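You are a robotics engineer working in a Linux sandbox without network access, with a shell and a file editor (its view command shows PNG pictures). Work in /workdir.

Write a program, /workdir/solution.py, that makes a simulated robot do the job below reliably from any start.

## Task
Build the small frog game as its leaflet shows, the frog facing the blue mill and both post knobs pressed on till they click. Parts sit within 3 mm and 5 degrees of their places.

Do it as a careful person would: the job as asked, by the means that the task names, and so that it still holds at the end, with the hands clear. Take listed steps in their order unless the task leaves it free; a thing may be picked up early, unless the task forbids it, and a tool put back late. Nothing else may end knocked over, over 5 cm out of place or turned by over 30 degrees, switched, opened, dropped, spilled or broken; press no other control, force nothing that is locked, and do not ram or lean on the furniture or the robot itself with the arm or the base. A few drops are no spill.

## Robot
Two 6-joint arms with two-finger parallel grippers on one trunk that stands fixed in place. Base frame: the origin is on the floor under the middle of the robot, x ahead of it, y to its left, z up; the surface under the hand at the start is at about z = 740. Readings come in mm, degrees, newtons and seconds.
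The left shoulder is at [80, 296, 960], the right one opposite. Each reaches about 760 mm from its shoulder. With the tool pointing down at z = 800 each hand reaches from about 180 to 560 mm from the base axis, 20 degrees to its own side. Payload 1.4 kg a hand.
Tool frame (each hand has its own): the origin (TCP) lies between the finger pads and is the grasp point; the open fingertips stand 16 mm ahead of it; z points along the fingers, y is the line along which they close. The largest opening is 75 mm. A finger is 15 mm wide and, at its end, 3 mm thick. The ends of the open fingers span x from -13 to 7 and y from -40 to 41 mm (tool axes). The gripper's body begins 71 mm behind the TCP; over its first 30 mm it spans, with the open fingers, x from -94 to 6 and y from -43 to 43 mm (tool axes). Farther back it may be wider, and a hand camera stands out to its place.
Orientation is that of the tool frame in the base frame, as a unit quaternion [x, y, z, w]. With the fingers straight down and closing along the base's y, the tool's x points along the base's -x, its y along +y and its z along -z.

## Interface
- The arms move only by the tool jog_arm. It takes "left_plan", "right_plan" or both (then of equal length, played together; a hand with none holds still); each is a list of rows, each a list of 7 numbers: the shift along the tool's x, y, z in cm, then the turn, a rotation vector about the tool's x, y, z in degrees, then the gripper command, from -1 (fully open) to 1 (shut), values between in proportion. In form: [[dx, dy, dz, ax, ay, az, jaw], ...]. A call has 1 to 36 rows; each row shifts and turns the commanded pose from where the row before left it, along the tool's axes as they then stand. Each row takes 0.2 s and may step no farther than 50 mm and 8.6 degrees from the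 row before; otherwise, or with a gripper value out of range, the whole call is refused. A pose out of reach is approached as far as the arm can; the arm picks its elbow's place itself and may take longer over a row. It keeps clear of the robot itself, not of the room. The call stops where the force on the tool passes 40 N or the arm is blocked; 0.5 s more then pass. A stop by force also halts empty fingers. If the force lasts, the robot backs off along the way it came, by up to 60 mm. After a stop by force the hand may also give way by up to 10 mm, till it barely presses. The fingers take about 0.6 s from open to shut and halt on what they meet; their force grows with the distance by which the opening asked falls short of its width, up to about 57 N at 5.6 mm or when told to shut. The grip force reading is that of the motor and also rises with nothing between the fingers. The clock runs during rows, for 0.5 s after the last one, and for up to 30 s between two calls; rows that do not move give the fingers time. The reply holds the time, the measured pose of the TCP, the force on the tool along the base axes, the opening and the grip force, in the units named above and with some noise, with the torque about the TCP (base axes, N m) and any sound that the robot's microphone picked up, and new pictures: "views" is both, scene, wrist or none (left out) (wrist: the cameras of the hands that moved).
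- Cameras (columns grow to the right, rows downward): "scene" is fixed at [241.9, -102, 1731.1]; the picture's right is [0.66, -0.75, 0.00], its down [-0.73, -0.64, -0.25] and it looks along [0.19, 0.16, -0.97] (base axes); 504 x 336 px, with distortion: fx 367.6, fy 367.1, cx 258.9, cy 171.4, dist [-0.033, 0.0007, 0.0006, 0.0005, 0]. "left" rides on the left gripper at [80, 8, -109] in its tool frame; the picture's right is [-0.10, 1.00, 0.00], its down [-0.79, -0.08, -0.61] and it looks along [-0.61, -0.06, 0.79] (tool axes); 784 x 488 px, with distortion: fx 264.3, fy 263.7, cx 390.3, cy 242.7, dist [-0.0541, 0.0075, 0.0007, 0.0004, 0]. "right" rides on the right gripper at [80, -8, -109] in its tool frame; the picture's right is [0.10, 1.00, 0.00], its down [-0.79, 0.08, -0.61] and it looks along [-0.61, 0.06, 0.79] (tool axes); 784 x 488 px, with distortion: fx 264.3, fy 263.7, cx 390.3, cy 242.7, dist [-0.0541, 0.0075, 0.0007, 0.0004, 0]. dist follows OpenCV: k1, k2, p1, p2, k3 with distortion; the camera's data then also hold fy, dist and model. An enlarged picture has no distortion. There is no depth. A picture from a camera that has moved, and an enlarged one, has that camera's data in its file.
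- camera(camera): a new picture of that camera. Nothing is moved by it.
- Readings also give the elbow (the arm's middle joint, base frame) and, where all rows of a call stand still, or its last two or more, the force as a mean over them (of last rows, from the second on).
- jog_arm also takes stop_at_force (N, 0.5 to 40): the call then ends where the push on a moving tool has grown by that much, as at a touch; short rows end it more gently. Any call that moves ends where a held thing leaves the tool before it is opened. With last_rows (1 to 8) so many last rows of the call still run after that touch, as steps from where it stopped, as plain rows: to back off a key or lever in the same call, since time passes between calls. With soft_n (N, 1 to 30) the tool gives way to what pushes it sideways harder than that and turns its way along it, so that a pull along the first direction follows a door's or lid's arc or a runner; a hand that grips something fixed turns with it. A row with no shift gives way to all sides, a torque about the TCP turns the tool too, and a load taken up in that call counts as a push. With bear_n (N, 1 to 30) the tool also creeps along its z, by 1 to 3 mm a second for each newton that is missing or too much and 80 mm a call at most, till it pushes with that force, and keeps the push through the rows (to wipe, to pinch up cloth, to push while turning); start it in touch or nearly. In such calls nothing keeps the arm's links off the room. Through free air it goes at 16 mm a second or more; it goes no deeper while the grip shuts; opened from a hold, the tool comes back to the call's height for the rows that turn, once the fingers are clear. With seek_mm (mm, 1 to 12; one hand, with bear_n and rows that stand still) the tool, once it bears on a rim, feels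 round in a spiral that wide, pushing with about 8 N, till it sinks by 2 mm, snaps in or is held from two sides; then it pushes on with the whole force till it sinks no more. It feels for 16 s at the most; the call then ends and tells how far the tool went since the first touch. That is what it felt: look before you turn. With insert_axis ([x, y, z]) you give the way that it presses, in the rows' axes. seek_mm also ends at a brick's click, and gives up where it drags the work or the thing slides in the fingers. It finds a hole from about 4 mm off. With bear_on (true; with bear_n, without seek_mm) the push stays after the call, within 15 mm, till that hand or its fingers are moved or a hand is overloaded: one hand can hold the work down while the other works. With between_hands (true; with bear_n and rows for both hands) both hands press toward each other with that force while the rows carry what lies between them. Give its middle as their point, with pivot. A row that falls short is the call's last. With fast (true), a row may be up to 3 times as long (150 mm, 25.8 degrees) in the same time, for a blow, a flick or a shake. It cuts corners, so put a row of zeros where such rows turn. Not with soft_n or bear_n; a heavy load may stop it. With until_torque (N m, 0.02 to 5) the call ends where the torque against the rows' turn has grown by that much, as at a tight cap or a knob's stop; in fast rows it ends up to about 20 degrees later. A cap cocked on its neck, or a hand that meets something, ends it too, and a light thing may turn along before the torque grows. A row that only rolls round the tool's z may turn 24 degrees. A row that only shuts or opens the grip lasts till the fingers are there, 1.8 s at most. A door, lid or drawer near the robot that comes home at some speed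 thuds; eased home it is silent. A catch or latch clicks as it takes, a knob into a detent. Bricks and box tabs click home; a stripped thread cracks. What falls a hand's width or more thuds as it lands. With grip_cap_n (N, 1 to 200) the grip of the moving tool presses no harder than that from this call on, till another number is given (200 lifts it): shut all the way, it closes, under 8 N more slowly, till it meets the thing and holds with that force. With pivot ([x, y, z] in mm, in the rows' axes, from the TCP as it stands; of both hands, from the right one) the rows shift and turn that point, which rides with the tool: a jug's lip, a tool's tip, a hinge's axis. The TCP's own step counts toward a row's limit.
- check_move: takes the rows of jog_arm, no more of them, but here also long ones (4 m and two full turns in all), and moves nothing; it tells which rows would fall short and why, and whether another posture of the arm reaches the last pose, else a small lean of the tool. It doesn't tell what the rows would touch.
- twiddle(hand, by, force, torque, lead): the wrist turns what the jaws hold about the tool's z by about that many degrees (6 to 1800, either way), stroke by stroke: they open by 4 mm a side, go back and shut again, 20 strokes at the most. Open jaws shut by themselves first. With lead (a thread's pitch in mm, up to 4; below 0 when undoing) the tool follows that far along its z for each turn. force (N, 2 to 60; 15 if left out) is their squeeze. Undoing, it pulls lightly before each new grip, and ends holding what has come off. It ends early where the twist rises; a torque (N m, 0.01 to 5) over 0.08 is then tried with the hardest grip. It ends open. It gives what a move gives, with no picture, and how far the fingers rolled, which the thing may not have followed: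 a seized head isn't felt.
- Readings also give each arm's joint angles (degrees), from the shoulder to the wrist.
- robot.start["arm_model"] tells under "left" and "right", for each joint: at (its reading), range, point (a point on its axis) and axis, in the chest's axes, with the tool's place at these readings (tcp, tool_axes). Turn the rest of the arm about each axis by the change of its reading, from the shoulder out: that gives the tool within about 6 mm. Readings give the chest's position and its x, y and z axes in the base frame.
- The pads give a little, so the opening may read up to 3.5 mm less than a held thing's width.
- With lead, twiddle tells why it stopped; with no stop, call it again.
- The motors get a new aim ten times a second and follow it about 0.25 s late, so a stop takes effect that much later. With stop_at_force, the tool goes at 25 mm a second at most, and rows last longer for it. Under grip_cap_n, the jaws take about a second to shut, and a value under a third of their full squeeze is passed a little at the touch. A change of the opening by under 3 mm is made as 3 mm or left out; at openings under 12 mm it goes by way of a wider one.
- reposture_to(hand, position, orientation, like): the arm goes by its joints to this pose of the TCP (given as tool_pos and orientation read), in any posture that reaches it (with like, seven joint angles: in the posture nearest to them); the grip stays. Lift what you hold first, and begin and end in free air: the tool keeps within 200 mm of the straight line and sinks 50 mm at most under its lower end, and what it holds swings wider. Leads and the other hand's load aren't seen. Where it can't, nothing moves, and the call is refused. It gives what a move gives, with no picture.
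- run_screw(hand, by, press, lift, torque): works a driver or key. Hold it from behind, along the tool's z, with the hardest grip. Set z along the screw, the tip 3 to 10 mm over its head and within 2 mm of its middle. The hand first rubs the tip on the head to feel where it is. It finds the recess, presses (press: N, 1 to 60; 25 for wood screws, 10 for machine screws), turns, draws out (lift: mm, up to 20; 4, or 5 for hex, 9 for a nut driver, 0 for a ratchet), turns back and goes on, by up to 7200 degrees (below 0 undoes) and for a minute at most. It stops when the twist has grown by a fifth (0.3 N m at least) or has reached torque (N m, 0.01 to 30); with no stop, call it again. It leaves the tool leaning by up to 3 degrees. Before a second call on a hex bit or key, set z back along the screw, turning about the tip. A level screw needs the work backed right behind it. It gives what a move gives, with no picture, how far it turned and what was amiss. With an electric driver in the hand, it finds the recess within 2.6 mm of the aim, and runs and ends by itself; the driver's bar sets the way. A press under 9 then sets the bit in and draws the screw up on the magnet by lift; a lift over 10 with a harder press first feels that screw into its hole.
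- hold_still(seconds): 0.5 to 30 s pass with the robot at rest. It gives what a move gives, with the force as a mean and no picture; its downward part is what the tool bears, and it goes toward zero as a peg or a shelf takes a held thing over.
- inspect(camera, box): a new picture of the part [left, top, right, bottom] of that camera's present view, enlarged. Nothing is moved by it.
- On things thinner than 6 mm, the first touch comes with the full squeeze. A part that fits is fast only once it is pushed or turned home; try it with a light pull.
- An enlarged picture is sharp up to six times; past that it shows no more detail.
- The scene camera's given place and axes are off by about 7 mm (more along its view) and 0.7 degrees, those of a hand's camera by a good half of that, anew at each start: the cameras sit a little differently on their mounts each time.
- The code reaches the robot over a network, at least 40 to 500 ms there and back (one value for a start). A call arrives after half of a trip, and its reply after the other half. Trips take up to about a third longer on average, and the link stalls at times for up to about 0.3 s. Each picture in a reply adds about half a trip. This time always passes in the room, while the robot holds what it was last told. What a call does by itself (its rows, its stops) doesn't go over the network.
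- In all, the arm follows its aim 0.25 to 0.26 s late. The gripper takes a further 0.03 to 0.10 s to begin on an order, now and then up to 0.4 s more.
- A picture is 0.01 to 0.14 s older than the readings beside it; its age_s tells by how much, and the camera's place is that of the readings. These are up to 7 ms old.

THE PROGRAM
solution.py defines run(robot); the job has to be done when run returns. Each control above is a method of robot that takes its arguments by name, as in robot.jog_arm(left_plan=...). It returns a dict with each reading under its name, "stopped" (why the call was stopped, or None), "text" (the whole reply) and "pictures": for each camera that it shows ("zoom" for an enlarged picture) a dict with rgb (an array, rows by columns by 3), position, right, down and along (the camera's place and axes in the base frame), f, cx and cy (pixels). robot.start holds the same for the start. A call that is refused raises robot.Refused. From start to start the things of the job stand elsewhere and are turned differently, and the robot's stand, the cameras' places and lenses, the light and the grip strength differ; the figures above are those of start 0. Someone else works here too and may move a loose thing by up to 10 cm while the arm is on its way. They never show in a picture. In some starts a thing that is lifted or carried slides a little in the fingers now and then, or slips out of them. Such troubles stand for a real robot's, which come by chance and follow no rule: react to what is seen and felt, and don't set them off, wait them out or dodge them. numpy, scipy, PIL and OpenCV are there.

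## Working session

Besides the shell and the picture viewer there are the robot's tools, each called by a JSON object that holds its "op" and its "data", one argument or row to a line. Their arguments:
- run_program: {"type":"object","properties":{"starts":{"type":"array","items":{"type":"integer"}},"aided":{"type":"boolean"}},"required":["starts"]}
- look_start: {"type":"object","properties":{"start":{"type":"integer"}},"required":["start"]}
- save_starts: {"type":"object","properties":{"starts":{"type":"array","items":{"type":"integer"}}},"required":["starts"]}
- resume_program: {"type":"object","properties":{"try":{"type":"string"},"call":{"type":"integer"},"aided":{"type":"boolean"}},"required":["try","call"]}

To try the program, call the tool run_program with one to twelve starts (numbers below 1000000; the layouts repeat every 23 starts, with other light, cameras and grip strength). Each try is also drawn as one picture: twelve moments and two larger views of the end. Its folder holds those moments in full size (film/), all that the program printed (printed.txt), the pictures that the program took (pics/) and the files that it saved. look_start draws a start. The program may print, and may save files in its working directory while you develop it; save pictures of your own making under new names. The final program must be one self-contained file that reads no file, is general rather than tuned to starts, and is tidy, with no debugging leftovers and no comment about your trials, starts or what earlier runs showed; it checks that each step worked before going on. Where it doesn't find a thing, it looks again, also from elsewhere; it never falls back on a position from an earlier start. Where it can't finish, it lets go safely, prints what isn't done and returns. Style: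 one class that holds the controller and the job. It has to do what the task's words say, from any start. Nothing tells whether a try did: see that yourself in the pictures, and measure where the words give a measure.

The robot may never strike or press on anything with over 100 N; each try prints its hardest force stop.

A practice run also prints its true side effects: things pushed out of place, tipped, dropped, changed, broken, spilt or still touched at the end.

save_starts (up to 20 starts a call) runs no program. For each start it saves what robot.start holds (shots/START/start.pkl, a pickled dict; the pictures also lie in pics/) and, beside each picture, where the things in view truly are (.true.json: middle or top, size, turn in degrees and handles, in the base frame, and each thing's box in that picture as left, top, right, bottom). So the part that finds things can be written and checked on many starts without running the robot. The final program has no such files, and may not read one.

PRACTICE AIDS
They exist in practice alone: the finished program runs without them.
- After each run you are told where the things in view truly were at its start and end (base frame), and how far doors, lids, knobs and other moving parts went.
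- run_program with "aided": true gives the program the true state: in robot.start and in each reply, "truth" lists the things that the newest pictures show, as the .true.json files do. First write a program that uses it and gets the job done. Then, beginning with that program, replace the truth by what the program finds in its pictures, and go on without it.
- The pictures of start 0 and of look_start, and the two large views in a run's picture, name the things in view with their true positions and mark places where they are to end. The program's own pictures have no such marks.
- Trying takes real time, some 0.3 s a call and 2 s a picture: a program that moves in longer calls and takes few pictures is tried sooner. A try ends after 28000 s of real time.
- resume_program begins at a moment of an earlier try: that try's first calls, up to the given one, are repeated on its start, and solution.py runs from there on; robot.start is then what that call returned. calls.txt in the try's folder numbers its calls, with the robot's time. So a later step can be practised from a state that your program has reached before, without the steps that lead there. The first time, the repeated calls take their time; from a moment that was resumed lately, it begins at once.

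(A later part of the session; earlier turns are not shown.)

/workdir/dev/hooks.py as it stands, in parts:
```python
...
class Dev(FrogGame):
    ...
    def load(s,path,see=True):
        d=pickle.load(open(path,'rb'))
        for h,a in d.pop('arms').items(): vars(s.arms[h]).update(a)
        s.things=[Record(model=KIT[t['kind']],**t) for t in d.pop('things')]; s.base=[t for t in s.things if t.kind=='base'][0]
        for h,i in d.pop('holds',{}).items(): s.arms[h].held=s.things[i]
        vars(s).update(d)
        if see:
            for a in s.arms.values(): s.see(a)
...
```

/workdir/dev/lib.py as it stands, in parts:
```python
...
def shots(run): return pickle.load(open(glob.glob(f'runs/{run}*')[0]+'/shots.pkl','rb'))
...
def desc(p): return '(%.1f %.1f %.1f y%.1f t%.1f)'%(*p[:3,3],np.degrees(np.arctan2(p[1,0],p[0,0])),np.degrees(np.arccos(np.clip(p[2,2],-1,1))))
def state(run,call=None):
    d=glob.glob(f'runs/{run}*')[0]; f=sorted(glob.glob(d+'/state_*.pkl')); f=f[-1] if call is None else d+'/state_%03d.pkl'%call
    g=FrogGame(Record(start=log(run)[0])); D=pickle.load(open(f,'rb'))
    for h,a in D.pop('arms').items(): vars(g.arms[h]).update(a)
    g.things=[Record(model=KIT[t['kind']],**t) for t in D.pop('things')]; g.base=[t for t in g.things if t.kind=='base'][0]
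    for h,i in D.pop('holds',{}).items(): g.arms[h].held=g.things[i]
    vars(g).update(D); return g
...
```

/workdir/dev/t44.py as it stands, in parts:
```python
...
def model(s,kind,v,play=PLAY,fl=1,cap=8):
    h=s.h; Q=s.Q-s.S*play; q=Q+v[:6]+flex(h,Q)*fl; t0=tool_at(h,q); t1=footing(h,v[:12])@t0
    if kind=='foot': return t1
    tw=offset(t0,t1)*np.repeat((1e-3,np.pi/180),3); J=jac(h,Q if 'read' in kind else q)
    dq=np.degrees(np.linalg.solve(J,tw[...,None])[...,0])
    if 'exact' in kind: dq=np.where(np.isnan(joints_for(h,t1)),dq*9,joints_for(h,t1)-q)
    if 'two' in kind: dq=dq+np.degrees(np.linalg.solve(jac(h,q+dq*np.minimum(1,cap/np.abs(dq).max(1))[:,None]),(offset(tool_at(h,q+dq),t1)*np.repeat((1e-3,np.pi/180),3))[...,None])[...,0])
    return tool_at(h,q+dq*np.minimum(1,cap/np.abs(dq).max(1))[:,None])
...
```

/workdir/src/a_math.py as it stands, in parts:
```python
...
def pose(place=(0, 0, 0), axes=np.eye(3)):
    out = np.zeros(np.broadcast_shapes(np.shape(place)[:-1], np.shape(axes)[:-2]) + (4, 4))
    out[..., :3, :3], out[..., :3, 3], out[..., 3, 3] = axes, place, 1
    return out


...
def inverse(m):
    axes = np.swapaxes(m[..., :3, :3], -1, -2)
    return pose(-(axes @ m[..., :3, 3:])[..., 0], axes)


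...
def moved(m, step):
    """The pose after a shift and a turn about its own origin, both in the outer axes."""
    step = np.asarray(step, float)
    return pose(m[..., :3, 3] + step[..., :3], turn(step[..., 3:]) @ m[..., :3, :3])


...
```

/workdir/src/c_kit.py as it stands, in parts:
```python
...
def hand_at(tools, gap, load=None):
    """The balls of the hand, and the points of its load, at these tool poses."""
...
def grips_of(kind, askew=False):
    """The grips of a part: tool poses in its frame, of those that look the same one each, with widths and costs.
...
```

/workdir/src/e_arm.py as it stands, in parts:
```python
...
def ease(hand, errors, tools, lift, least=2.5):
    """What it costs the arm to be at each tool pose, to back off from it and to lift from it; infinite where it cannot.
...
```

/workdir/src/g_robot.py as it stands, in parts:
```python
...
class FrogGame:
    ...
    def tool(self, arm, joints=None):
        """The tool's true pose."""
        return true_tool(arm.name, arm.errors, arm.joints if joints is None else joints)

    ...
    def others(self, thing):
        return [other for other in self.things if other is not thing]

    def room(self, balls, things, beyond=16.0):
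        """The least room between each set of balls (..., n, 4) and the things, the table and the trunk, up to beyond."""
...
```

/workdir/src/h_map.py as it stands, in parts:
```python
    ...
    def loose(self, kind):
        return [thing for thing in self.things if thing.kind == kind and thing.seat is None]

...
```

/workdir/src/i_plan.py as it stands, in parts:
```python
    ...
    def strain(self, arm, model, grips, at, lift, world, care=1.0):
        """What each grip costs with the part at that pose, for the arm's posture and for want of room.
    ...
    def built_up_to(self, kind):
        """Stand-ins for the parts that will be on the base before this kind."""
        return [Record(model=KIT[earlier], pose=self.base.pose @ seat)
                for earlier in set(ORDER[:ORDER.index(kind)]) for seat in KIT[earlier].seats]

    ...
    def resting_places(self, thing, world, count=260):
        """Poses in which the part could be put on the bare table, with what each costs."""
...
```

View /workdir/pics/b.png

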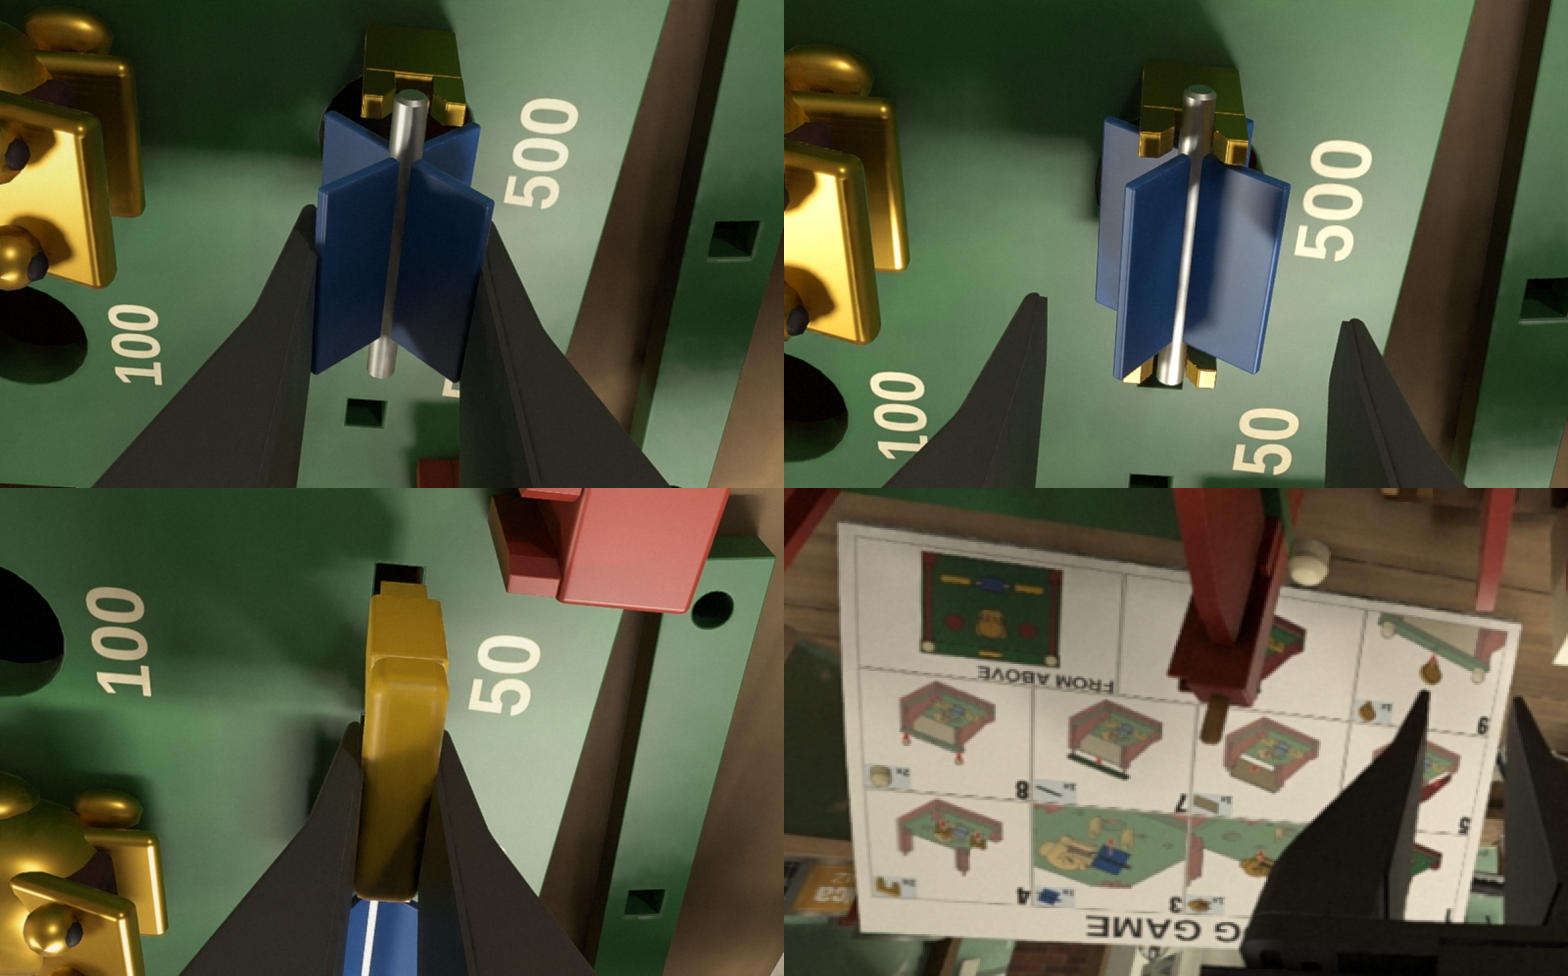

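```bash
cd /workdir && export OMP_NUM_THREADS=1; python3 - <<'P'
import json,glob
for s in (0,1,7,12):
    for f in sorted(glob.glob(f'shots/{s}/pics/*scene*.true.json')):
        D=json.load(open(f)); D=D if isinstance(D,list) else D.get('things',D)
        for t in D:
            if 'mill' in t['name'] or (s==0 and ('knob' in t['name'] or 'sun' in t['name'] or 'base' in t['name'])): print(s,t)
P
ls pics | head -50; ls runs/00[4-8]*/pics | head -40
```

```text
0 {'name': 'small frog game base', 'centre': [455.0, 20.0, 818.0], 'size': [220.0, 190.0, 157.0], 'yaw': -90.0, 'tilt': 0, 'foot_top_z': [740.0, 897.0], 'box': [226, 106, 343, 210]}
0 {'name': 'blue mill', 'centre': [301.0, -242.0, 753.0], 'size': [54.0, 25.0, 25.0], 'yaw': -146.0, 'tilt': 0, 'foot_top_z': [740.0, 765.0], 'box': [312, 272, 325, 294]}
0 {'name': 'yellow sun', 'centre': [593.0, 33.0, 766.0], 'size': [40.0, 12.0, 53.0], 'yaw': -24.0, 'tilt': 0, 'foot_top_z': [740.0, 793.0], 'box': [304, 127, 318, 138]}
0 {'name': 'post knob', 'centre': [584.0, 109.0, 753.0], 'size': [23.0, 23.0, 26.0], 'yaw': 119.0, 'tilt': 0, 'foot_top_z': [740.0, 766.0], 'box': [283, 116, 291, 125]}
0 {'name': 'post knob', 'centre': [355.0, 161.0, 753.0], 'size': [23.0, 23.0, 26.0], 'yaw': 141.0, 'tilt': 0, 'foot_top_z': [740.0, 766.0], 'box': [214, 161, 222, 171]}
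1 {'name': 'blue mill', 'centre': [510.0, -351.0, 753.0], 'size': [54.0, 25.0, 25.0], 'yaw': 38.0, 'tilt': 0, 'foot_top_z': [740.0, 765.0], 'box': [295, 214, 303, 224]}
7 {'name': 'blue mill', 'centre': [503.0, -264.0, 753.0], 'size': [54.0, 25.0, 25.0], 'yaw': 60.0, 'tilt': 0, 'foot_top_z': [740.0, 765.0]}
12 {'name': 'blue mill', 'centre': [406.0, -365.0, 753.0], 'size': [54.0, 25.0, 25.0], 'yaw': 95.0, 'tilt': 0, 'foot_top_z': [740.0, 765.0], 'box': [334, 237, 352, 249]}
a.png
b.png
c.png
runs/004_start0/pics:
000_left.json
000_left.png
000_right.json
000_right.png
000_scene.json
000_scene.png
001_zoom.json
001_zoom.png
002_zoom.json
002_zoom.png
003_zoom.json
003_zoom.png
004_zoom.json
004_zoom.png

runs/005_start13/pics:
000_left.json
000_left.png
000_right.json
000_right.png
000_scene.json
000_scene.png
008_right.json
008_right.png
009_zoom.json
009_zoom.png
012_right.json
012_right.png
014_right.json
014_right.png
015_zoom.json
015_zoom.png
017_right.json
017_right.png
018_zoom.json
018_zoom.png

runs/006_start22/pics:
000_left.json
```

```bash
cd /workdir && export OMP_NUM_THREADS=1; cat > dev/t46.py <<'P'
exec(open('dev/lib.py').read())
g=state('030',700); S=shots('030')
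d=S[-1]; a=g.arms['left']; th=g.loose('knob')[0]; a.joints=d['joints']; a.gap=20.7
th.pose=[p for k,p in d['things'] if k=='knob' and p[2,3]<850][0]; a.held=th; a.grip=inverse(g.tool(a))@th.pose; a.width=22.7
a.grip=moved(a.grip@pose(th.model.middle),[0,-2.5,-0.8,0.8,-0.2,-0.4])@pose(-th.model.middle)
later=g.others(th)+g.built_up_to('knob')
pl,c=g.resting_places(th,later)
gr=Record(pose=inverse(a.grip)[None],width=np.array([22.7]))
for p in pl[:3]:
    T=p@th.model.same@gr.pose[0]; e=ease('left',a.errors,T,30,0.5); print(desc(p),np.isfinite(e).sum(),g.room(hand_at(T,37.7),later).max().round(1),g.strain(a,th.model,gr,p,30,later,0.2)[0])
import cProfile,pstats; pr=cProfile.Profile(); mv=pr.runcall(g.plan,th); print(mv and (mv.cost,desc(mv.goal))); pstats.Stats(pr).sort_stats('cumtime').print_stats(8)
print(len(grips_of('knob').cost),len(grips_of('knob',True).cost))
P
python3 dev/t46.py 2>&1 | head -50
```

```text
(488.0 244.0 740.0 y-27.2 t0.0) 12 3.0 [1.83]
(300.0 52.0 740.0 y-88.8 t0.0) 4 3.0 [1.83]
(476.0 -344.0 740.0 y93.2 t0.0) 0 3.0 [inf]
None
         2770367 function calls in 52.914 seconds

   Ordered by: cumulative time
   List reduced from 242 to 8 due to restriction <8>

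   ncalls  tottime  percall  cumtime  percall filename:lineno(function)
        1    0.047    0.047   52.914   52.914 robot:641(plan)
       41    0.001    0.000   51.092    1.246 robot:658(strains)
      123    0.093    0.001   51.089    0.415 robot:577(strain)
     1172   17.380    0.015   48.200    0.041 robot:121(room)
   103539   20.608    0.000   20.608    0.000 {method 'reduce' of 'numpy.ufunc' objects}
    15117    0.039    0.000   14.402    0.001 {method 'all' of 'numpy.ndarray' objects}
    53275    9.277    0.000    9.325    0.000 src/a_math.py:50(carry)


135 4590
```

```bash
cd /workdir && ls && wc -l src/*.py && cat build.sh && cat src/g_robot.py
```

```text
build.sh
dev
pics
runs
shots
solution.py
src
start0
tab.py
    95 src/a_math.py
   167 src/b_shapes.py
   217 src/c_kit.py
   172 src/d_vision.py
   115 src/e_arm.py
   225 src/f_find.py
   445 src/g_robot.py
   125 src/h_map.py
   138 src/i_plan.py
   232 src/j_hands.py
    71 src/k_job.py
  2002 total
#!/bin/bash
# usage: build.sh [dev tail file]
cd /workdir; python3 - "$@" <<'P'
import sys,glob
parts=[open(f).read().strip('\n') for f in sorted(glob.glob('src/*.py'))+sys.argv[1:]]
out=parts[0]
for p in parts[1:]: out+=('\n\n' if p.startswith('    ') else '\n\n\n')+p
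open('solution.py','w').write(out+'\n')
P
# ---------------------------------------------------------------- the controller and the job

FRICTION = np.array([0.17, 0.6, 0.4, 0.3, 0.4, 0.35])       # degrees by which a moving joint trails its aim
PARKED = {"left": np.array([12.0, -12, 100, 80, 0, 0]), "right": np.array([-12.0, -12, 100, 80, 0, 0])}
HOVER = 5.0         # mm over its first touch at which a part is lined up
STANDING = np.diag(np.array([6, 6, 2.5, 2, 2, 4]) ** -2.0)   # how well the pose of a part on the map is known
REGRIP = 4.0        # what putting a part down and taking it anew costs in a plan


class Trouble(Exception):
    """A step did not work."""


class FrogGame:
    """Drives the two arms, keeps a map of the table and builds the game."""

    def __init__(self, robot):
        self.robot = robot
        self.random = np.random.default_rng(0)
        self.things = []
        self.base = None
        self.bare = None
        self.lost_at = np.array([400.0, 0.0, TABLE])
        self.clicked = False
        self.setbacks = 0
        self.pulled = False
        self.sightings = []
        self.base_moves = []
        self.arms = {hand: Record(name=hand, errors=np.zeros(18), bias=np.zeros(6), sense=np.zeros(6), adrift=True,
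                                  jaw=-1.0, held=None, grip=None, width=0.0, lookouts=None) for hand in HANDS}
        self.note(robot.start)
        for arm in self.arms.values():
            view = make_view(robot.start["pictures"][arm.name])
            arm.other = self.arms[HANDS[arm.name == "left"]]
            arm.aim, arm.balance = arm.read, grey_balance(view, arm.read)
            arm.told_mount = arm.mount = inverse(arm.read) @ view.camera

    # ------------------------------------------------------------ moving

    def note(self, reply):
        """Takes the readings of a reply."""
        self.reply = reply
        for hand, arm in self.arms.items():
            if hand + "_tool_pos" in reply:
                arm.gap, arm.force, arm.angles = (reply[hand + name] for name in ("_finger_gap", "_ft_force", "_joint angles"))
                self.follow(arm, pose(reply[hand + "_tool_pos"], Rotation.from_quat(reply[hand + "_orientation"]).as_matrix()))

    def follow(self, arm, read):
        """Takes a reading of the tool's pose."""
        arm.read, arm.joints = read, joints_for(arm.name, read) - arm.sense * PLAY
        if arm.held:
            arm.held.pose = self.tool(arm) @ arm.grip

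    def tool(self, arm, joints=None):
        """The tool's true pose."""
        return true_tool(arm.name, arm.errors, arm.joints if joints is None else joints)

    def joints(self, arm, tools):
        return readings_for(arm.name, arm.errors, tools)

    def check_reach(self, arm, joints):
        if leeway(arm.name, joints).min() < -2:
            raise Trouble("the %s arm does not reach" % arm.name)

    def play(self, arm, path, **options):
        """Leads the joints through the path, a row a step, aiming ahead by their friction. Tells whether it ran to its end."""
        turned_at, aims = arm.joints, []
        for joints in path:
            moving = np.abs(joints - turned_at) > 0.1
            arm.sense = np.where(moving, np.sign(joints - turned_at), arm.sense)
            turned_at = np.where(moving, joints, turned_at)
            aims.append(tool_at(arm.name, joints + arm.bias + arm.sense * (FRICTION + PLAY)))
        return self.aim_at(arm, aims, **options)

    def aim_at(self, arm, aims, **options):
        """Leads the robot's aim through these poses. Tells whether it ran to its end."""
        rows = []
        for aim in aims:
            count = int(max(np.array(apart(arm.aim, aim)) / (48, 8.3))) + 1
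            for goal in between(arm.aim, aim, np.arange(1, count + 1) / count):
                step, arm.aim = inverse(arm.aim) @ goal, goal
                rows.append([*(step[:3, 3] / 10).tolist(), *turn_of(step).tolist(), arm.jaw])
        for first in range(0, len(rows), 36):
            if not self.jog(arm, rows[first:first + 36], **options):
                return False
        return True

    def jog(self, arm, rows, **options):
        self.note(self.robot.jog_arm(**{arm.name + "_plan": rows}, **options))
        self.clicked |= "click" in self.reply["text"]
        if self.reply["stopped"] or "out of reach" in self.reply["text"]:
            arm.aim, arm.adrift, arm.sense = arm.read, True, np.zeros(6)
            if arm.held and "left the tool" in self.reply["text"]:
                self.lose(arm.held, "has slipped out of the fingers")
            return False
        return True

    def anchor(self, arm):
        """After a stop the robot's aim is not known exactly: sets it anew, to where the arm stands."""
        if arm.adrift:
            try:
                aim = arm.read
                self.note(self.robot.reposture_to(hand=arm.name, position=aim[:3, 3].tolist(), like=list(arm.angles),
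                                                  orientation=Rotation.from_matrix(aim[:3, :3]).as_quat().tolist()))
                arm.aim, arm.adrift, arm.sense = aim, False, np.zeros(6)
            except self.robot.Refused:
                pass

    def learn_bias(self, arm, wanted, rate):
        arm.bias = np.clip(arm.bias + rate * (wanted - arm.joints), -1.5, 1.5)

    def set_gap(self, arm, gap):
        arm.jaw = float(np.clip(1 - 2 * gap / WIDEST, -1, 1))
        self.jog(arm, [[0, 0, 0, 0, 0, 0, arm.jaw]] * 2)

    # ------------------------------------------------------------ keeping clear

    def others(self, thing):
        return [other for other in self.things if other is not thing]

    def room(self, balls, things, beyond=16.0):
        """The least room between each set of balls (..., n, 4) and the things, the table and the trunk, up to beyond."""
        points, radii = balls[..., :3], balls[..., 3]
        room = np.minimum(points[..., 2] - TABLE, beyond + radii)
        low, high = points.reshape(-1, 3).min(0), points.reshape(-1, 3).max(0)
        for thing in things:
            middle, reach = carry(thing.pose, thing.model.middle), thing.model.radius + beyond + radii.max()
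            if norm(middle - np.clip(middle, low, high)) < reach:
                inside = carry(inverse(thing.pose), points)
                near = (np.abs(inside - thing.model.middle) < (thing.model.high - thing.model.middle + beyond + radii[..., None])).all(-1)
                if near.any():
                    room[near] = np.minimum(room[near], distance_to(thing.model, inside[near]))
        room = np.minimum(room, norm(np.maximum(points - TRUNK[0], 0) * (1, 0, 1)))
        return (room - radii).min(-1)

    def room_on(self, arm, joints):
        """The least room round the arm and its load at each of these postures."""
        load = carry(arm.grip, arm.held.model.skin[::2]) if arm.held else None
        return np.minimum(self.room(hand_at(self.tool(arm, joints), arm.gap, load), self.others(arm.held)),
                          room_between({arm.name: joints, arm.other.name: arm.other.joints}))

    def steps(self, arm, corners, length):
        """Postures along straight joint moves through the corners, so many mm (or a sixth as many degrees) apart."""
        fine = np.vstack([np.linspace(a, b, 40)[:-1] for a, b in zip(corners, corners[1:])] + [corners[-1]])
        tools = tool_at(arm.name, fine)
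        far, angle = apart(tools[:-1], tools[1:])
        way = np.r_[0, np.cumsum(np.maximum(far, 6 * angle) + 1e-6)]
        marks = np.linspace(0, way[-1], int(way[-1] / length) + 2)
        return np.stack([np.interp(marks, way, column) for column in fine.T], 1), marks

    def route(self, arm, goal):
        """Corners of a short joint path to the goal that keeps clear of everything."""
        start = arm.joints
        ends = np.minimum(self.room_on(arm, np.array([start, goal])), 14) - 1.5

        def clear(corners):
            path, marks = self.steps(arm, corners, 9)
            needed = np.minimum(14, np.minimum(ends[0] + 0.12 * marks, ends[1] + 0.12 * (marks[-1] - marks)))
            return (leeway(arm.name, path) > min(0, *leeway(arm.name, path[[0, -1]])) - 0.5).all() and all(
                (self.room_on(arm, path[k::4]) >= needed[k::4]).all() for k in range(min(4, len(path))))

        def above(joints, height):
            risen = self.joints(arm, raised(self.tool(arm, joints), height))
            return risen if leeway(arm.name, risen) > 0 else joints + height * np.array([0, -0.2, 0.12, 0.04, 0, 0])

        heights = sorted(itertools.product((0, 30, 70, 120, 180), repeat=2), key=sum)
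        options = [[start, above(start, a), above(goal, b), goal] for a, b in heights]
        for _ in range(150):
            a, b = self.random.uniform(10, 180, 2)
            wander = self.random.normal(size=(2, 6)) * (5, 4, 4, 5, 8, 10)
            options.append([start, above(start, a) + wander[0] * a / 120, above(goal, b) + wander[1] * b / 120, goal])
        for corners in options:
            if clear(corners):
                return corners
        return None

    def travel(self, arm, goal):
        """Takes the arm to these joint readings through free air."""
        self.check_reach(arm, goal)
        self.anchor(arm)
        if room_between({arm.name: goal, arm.other.name: arm.other.joints}) < 25 and goal is not PARKED[arm.name]:
            self.park(arm.other)
        corners = self.route(arm, goal)
        if corners is None:
            if goal is PARKED[arm.name] or not self.park(arm.other):
                raise Trouble("no clear way for the %s arm" % arm.name)
            return self.travel(arm, goal)
        path, _ = self.steps(arm, corners, 30 if arm.held else 40)
        path = np.vstack([path[:1] + (path[1] - path[0]) / 3, path[1:-1], path[-1:] + (path[-2] - path[-1]) / 4, path[-1:]])
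        if not self.play(arm, path):
            raise Trouble("the %s arm was stopped on its way" % arm.name)
        self.learn_bias(arm, goal, 0.25)

    def park(self, arm):
        """Takes the arm out of the way; tells whether it had to move."""
        away = np.abs(arm.joints - PARKED[arm.name]).max() > 5
        if away:
            self.travel(arm, PARKED[arm.name])
        return away

    def glide(self, arm, goals, step=7.0, **options):
        """Takes the tool through the poses in straight lines, so many mm a row. Tells whether it was not stopped."""
        self.anchor(arm)
        tools = [self.tool(arm)]
        for goal in goals:
            count = int(max(np.array(apart(tools[-1], goal)) / (step, 2.5))) + 1
            tools += list(between(tools[-1], goal, np.arange(1, count + 1) / count))
        path = self.joints(arm, np.array(tools[1:]))
        self.check_reach(arm, path)
        return self.play(arm, path, **options)

    def home_in(self, arm, goal, way, points, tolerance):
        """Brings the tool to the pose along the way, again and again till the points, in its frame, are in line with their places."""
        for attempt in range(4):
            if not self.glide(arm, [moved(goal, np.r_[-7 * way, 0, 0, 0]), goal], 5):
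                raise Trouble("the %s hand was stopped" % arm.name)
            self.learn_bias(arm, self.joints(arm, goal), 0.6)
            misses = carry(self.tool(arm), points) - carry(goal, points)
            if norm(np.cross(misses, way)).max() < tolerance * (1 + attempt / 4) and np.abs(misses @ way).max() < 3:
                return

    def nudge(self, arm, step, focus=0 * Z, rows=1):
        """Shifts and turns the aim by the step, about a point of the tool. Tells whether the hand was not stopped."""
        self.anchor(arm)
        path = self.joints(arm, moved(self.tool(arm) @ pose(focus), np.linspace(0, 1, rows + 1)[:, None] * step) @ pose(-focus))
        self.check_reach(arm, path[1:])
        reads, motors = tool_at(arm.name, path), joints_for(arm.name, arm.read)
        done = self.aim_at(arm, reads[1:] @ inverse(reads[0]) @ arm.aim)
        arm.sense = np.clip(arm.sense + (joints_for(arm.name, arm.read) - motors) / np.maximum(PLAY, 0.1), -1, 1)
        self.follow(arm, arm.read)
        return done

    def creep(self, arm, goal, way, points, tolerance):
        """Brings the tool to the pose along the way, in short steps, till the points of the tool are in line with their places."""
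        focus, gains, before = np.mean(points, 0), np.ones(6), np.zeros(6)
        for attempt in range(12):
            tool = self.tool(arm)
            miss = offset(tool @ pose(focus), goal @ pose(focus))
            ahead, aside = miss[:3] @ way, norm(np.cross(carry(goal, points) - carry(tool, points), way)).max()
            if aside < tolerance * (1 + attempt / 12) and abs(ahead) < 1.5 + attempt / 8:
                break
            miss[:3] -= ahead * way
            gains = np.where(miss * before > 0.6 * before ** 2, np.minimum(1.4 * gains, 2.0), 0.8)
            before = miss
            step = np.clip(gains * miss, -np.repeat((3.5, 1), 3), np.repeat((3.5, 1), 3)) + np.r_[np.clip(ahead, -4, 5) * way, 0, 0, 0]
            if not self.nudge(arm, step, focus):
                raise Trouble("the %s hand was stopped" % arm.name)
        self.crept = attempt, aside, ahead  # DEV

    def relax(self, arm):
        """Takes the arm's aim back to where it stands, so that it presses on nothing."""
        self.anchor(arm)
        arm.sense = np.zeros(6)
        self.play(arm, np.array([arm.joints]))

    # ------------------------------------------------------------ looking

    def view_of(self, arm, picture):
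        view = make_view(picture, arm.balance)
        self.follow(arm, view.camera @ inverse(arm.told_mount))
        view.arm, view.joints, view.camera = arm, arm.joints, self.camera(arm, arm.joints)
        view.hand = [(gripper(round(arm.gap)), inverse(self.mount(arm)))]
        view.like = likeness(view.rgb)
        view.free = np.float32(1 - sheet(view, *view.hand[0], 3))
        return view

    def mount(self, arm, errors=None):
        return arm.mount @ moved(np.eye(4), (arm.errors if errors is None else errors)[12:])

    def camera(self, arm, joints, errors=None):
        """The camera's true pose."""
        errors = arm.errors if errors is None else errors
        return true_tool(arm.name, errors, joints) @ self.mount(arm, errors)

    def see(self, arm):
        arm.view = self.view_of(arm, self.robot.camera(camera=arm.name)["pictures"][arm.name])
        return arm.view

    def zoom(self, arm, point, radius):
        """An enlarged picture of a ball round the point."""
        inside = carry(inverse(self.camera(arm, arm.joints)), point)
        wide = arm.view
        half = np.clip(radius * wide.focal[0] * norm(inside) / max(inside[2], 30) ** 2, 41, 240) * wide.size / wide.size[1]
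        middle = np.clip(project(wide, inside), half, wide.size - half)
        box = [int(value) for value in (*(middle - half), *(middle + half))]
        return self.view_of(arm, self.robot.inspect(camera=arm.name, box=box)["pictures"]["zoom"])

    def sight(self, view, but=None):
        """The view, its camera's pose and all that may hide something in it."""
        others = [(model, view.camera @ at) for model, at in view.hand]
        return view, view.camera, others + [(t.model, t.pose) for t in self.things if t is not but]

    def calibrate_mount(self, arm):
        """Finds the camera's place on the hand from the open fingers' outline."""
        self.see(arm)
        model = shape(fingers(arm.gap, FINGER[:3]))
        sights = [(self.zoom(arm, carry(self.tool(arm), (0, 0, -10)), 48), arm.mount, [])]
        starts = [pose((x, y, x * 0.7)) for x in (-7, 0, 7) for y in (-7, 0, 7)]
        rough = max((fit(model, start, sights, 10, (10, 0.4), 500) for start in starts), key=lambda result: result.share)
        if rough.share > 0.25:
            arm.mount = inverse(fit(model, pose(rough.pose[:3, 3]), sights, 3, (8, 0.4), 900).pose) @ arm.mount

    def explain(self, moves):
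        """The arms' errors and the base's places that best explain its sightings, if it was moved before these of them."""
        columns = {key: np.array([vars(s)[key] for s in self.sightings]) for key in vars(self.sightings[0])}
        sightings = Record(**columns, place=np.searchsorted(moves, np.arange(len(self.sightings)), "right"))
        groups = [(arm, rows_of(sightings, sightings.hand == hand)) for hand, arm in self.arms.items() if hand in sightings.hand]
        doubt = np.r_[[1.3, 1, 1, 2.5, 2.5, 2.5], [12, 7, 5, 0.6, 1.2, 1.0], [1, 1, 1, 0.4, 0.4, 0.4]]
        middle, split = pose(60 * Z), 18 * len(groups)

        def bases(values):
            places = values[split:].reshape(-1, 3)
            return pose(np.c_[places[:, :2], np.full(len(places), TABLE)], turn(places[:, 2:] * Z))

        def misses(values):
            out = []
            for (arm, group), errors in zip(groups, values[:split].reshape(-1, 18)):
                seen = self.camera(arm, group.joints, errors) @ group.seen
                out += [(offset(bases(values)[group.place] @ middle, seen @ middle) / np.repeat((0.6, 0.15), 3)).ravel(), errors / doubt]
            return np.concatenate(out)

        firsts = [self.camera(self.arms[s.hand], s.joints) @ s.seen for s in (self.sightings[k] for k in [0, *moves])]
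        start = np.r_[np.ravel([arm.errors for arm, _ in groups]), np.ravel([(*at[:2, 3], heading(at)) for at in firsts])]
        solution = least_squares(misses, start, loss="soft_l1", f_scale=2.0, x_scale="jac", max_nfev=14)
        return Record(moves=moves, cost=solution.cost + 60 * len(moves), base=bases(solution.x)[-1],
                      errors=list(zip([arm for arm, _ in groups], solution.x[:split].reshape(-1, 18))))

    def calibrate(self, view):
        """Uses the base in this view to calibrate the arms, allowing for its having been moved."""
        at = self.find_base(view)
        if at is None:
            return
        self.base = self.base or self.add("base", at)
        self.sightings.append(Record(hand=view.arm.name, joints=view.joints, seen=inverse(view.camera) @ at))
        stories = [self.base_moves]
        if self.base_moves:
            stories.append(self.base_moves[:-1])
        if apart(at, self.base.pose)[0] > 12:
            stories.append(self.base_moves + [len(self.sightings) - 1])
        best = min(map(self.explain, stories), key=lambda story: story.cost)
        for arm, errors in best.errors:
            arm.errors = errors
        self.base_moves, self.base.pose = best.moves, best.base
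        self.misfit = best.cost  # DEV

    def move_base(self, at):
        for thing in self.things:
            if thing.seat is not None:
                thing.pose = at @ inverse(self.base.pose) @ thing.pose
        self.base.pose = at

    def add(self, kind, at):
        self.things.append(Record(kind=kind, model=KIT[kind], pose=at, seat=None))
        return self.things[-1]

    def find_base(self, view):
        """The base's pose as this view has it, or None."""
        model, sights = KIT["base"], [(view, view.camera, [o for o in self.sight(view, self.base)[2]])]
        results = []
        for start in ([self.base.pose] if self.base else []) + [None]:
            for at in [start] if start is not None else standing_poses(model, [view], [], 4):
                results += [fit(model, guess, sights, 20) for guess in (at, shifted_to_match(view, model, at, 30))]
            best = max(results, key=lambda result: result.score * result.share)
            if best.share > 0.42 and best.points > 120:
                return fit(model, best.pose, sights, 4, count=1500).pose
        return None

    def lookouts(self, arm):
        """Postures high over the table from which the camera looks down."""
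        if arm.lookouts is None:
            joints = self.random.uniform((-65, -15, 16, 5, -45, -110), (65, 72, 125, 96, 45, 110), (90000, 6))
            tools = tool_at(arm.name, joints)
            points = carry(tools, [(0, 62, -68), (0, -62, -68), (-94, 62, -68), (-94, -62, -68), (0, 41, 16), (0, -41, 16), (95, 0, -110)])
            lowest = points[..., 2].min(1)
            good = (lowest > TABLE + 185) & (lowest < TABLE + 290) & (tools[:, 2, 2] < -0.65)
            good &= (points[..., 0].min(1) > 150) & (points[..., 0].max(1) < 650) & (np.abs(points[..., 1]).max(1) < 480)
            arm.lookouts = joints[good & (leeway(arm.name, joints) > 3)][:2500]
        return arm.lookouts

    def seen_from(self, arm, joints, points):
        """How well each point shows from each posture, from 0 to 1, and the directions in which it is seen."""
        cameras = self.camera(arm, joints)
        inside = carry(inverse(cameras), points)
        pixels = project(arm.view, inside)
        free = sample(cv2.erode(arm.view.free, np.ones((25, 25), np.uint8)), pixels) * within(arm.view, pixels, 35) * (inside[..., 2] > 80)
        ways = unit(points - cameras[:, None, :3, 3])
        return free * ramp(norm(inside), 560, 300) * ramp(-ways[..., 2], 0.45, 0.8), ways

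    def tour(self, points, times, most=8, arms=None, elbow=180):
        """Moves from lookout to lookout till each point has been seen so many times, from different sides.

        At each it yields the arm and how well each point shows from there. The elbow is bent by so many degrees at most.
        """
        lacking, earlier = np.full(len(points), float(times)), []
        for _ in range(most):
            best = None
            for arm in arms or self.arms.values():
                joints = self.lookouts(arm)[self.lookouts(arm)[:, 2] < elbow]
                quality, ways = self.seen_from(arm, joints, points)
                gains = np.minimum(quality, lacking)
                for old_quality, old_ways in earlier:
                    gains *= 1 - np.minimum(2 * old_quality, 0.9) * ramp((ways * old_ways).sum(-1), 0.85, 0.97)
                gains = gains.sum(1) * (1 - 0.002 * np.abs(joints - arm.joints).max(1))
                for k in np.argsort(-gains)[:25]:
                    eye = self.camera(arm, joints[k])[:3, 3]
                    shown = ~np.any([hidden(t.model, carry(inverse(t.pose), eye), carry(inverse(t.pose), points))
                                     for t in self.things if t.model.radius > 80 and t.pose[2, 2] > 0.9] + [quality[k] == 0], 0)
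                    gain = gains[k] * (quality[k] * lacking * shown).sum() / max((quality[k] * lacking).sum(), 1e-6)
                    if best is None or gain > best[0]:
                        best = gain, arm, joints[k], quality[k] * shown, ways[k]
            gain, arm, joints, quality, ways = best
            if gain < 0.15:
                return
            self.travel(arm, joints)
            useful = quality * (lacking > 0.1)
            lacking = np.maximum(lacking - np.minimum(2 * quality, 1), 0)
            earlier.append((quality, ways))
            yield arm, useful

    def survey(self):
        """Calibrates both arms on the base and returns wide views of the whole table."""
        views = []
        grid = table_grid(50).reshape(-1, 3)
        for arm in self.arms.values():
            self.travel(arm, PARKED[arm.name] + (0, 10, -10, -15, 0, 0))
            self.calibrate_mount(arm)
        for arm in self.arms.values():
            self.park(arm.other)
            side = grid[(grid[:, 0] > 180) & (grid[:, 0] < 720) & (np.abs(grid[:, 1] - SHOULDER[arm.name][1] * 0.6) < 290)]
            for _ in self.tour(side, 3, most=6, arms=[arm]):
                views.append(self.see(arm))
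                self.calibrate(views[-1])
            if self.base is None:
                continue
            corners = carry(self.base.pose, [(x, y, DECK + 35) for x in (-70, 70) for y in (-70, 50)])
            for count, elbow in ((6, 180), (8, 28)):
                lacking = max(count - sum(s.hand == arm.name for s in self.sightings), 2)
                for _ in self.tour(corners, lacking, lacking, [arm], elbow):
                    views.append(self.see(arm))
                    self.calibrate(views[-1])
        if self.base is None:
            raise Trouble("the base is not in sight")
        for view in views:
            view.camera = self.camera(view.arm, view.joints)
        return views
```

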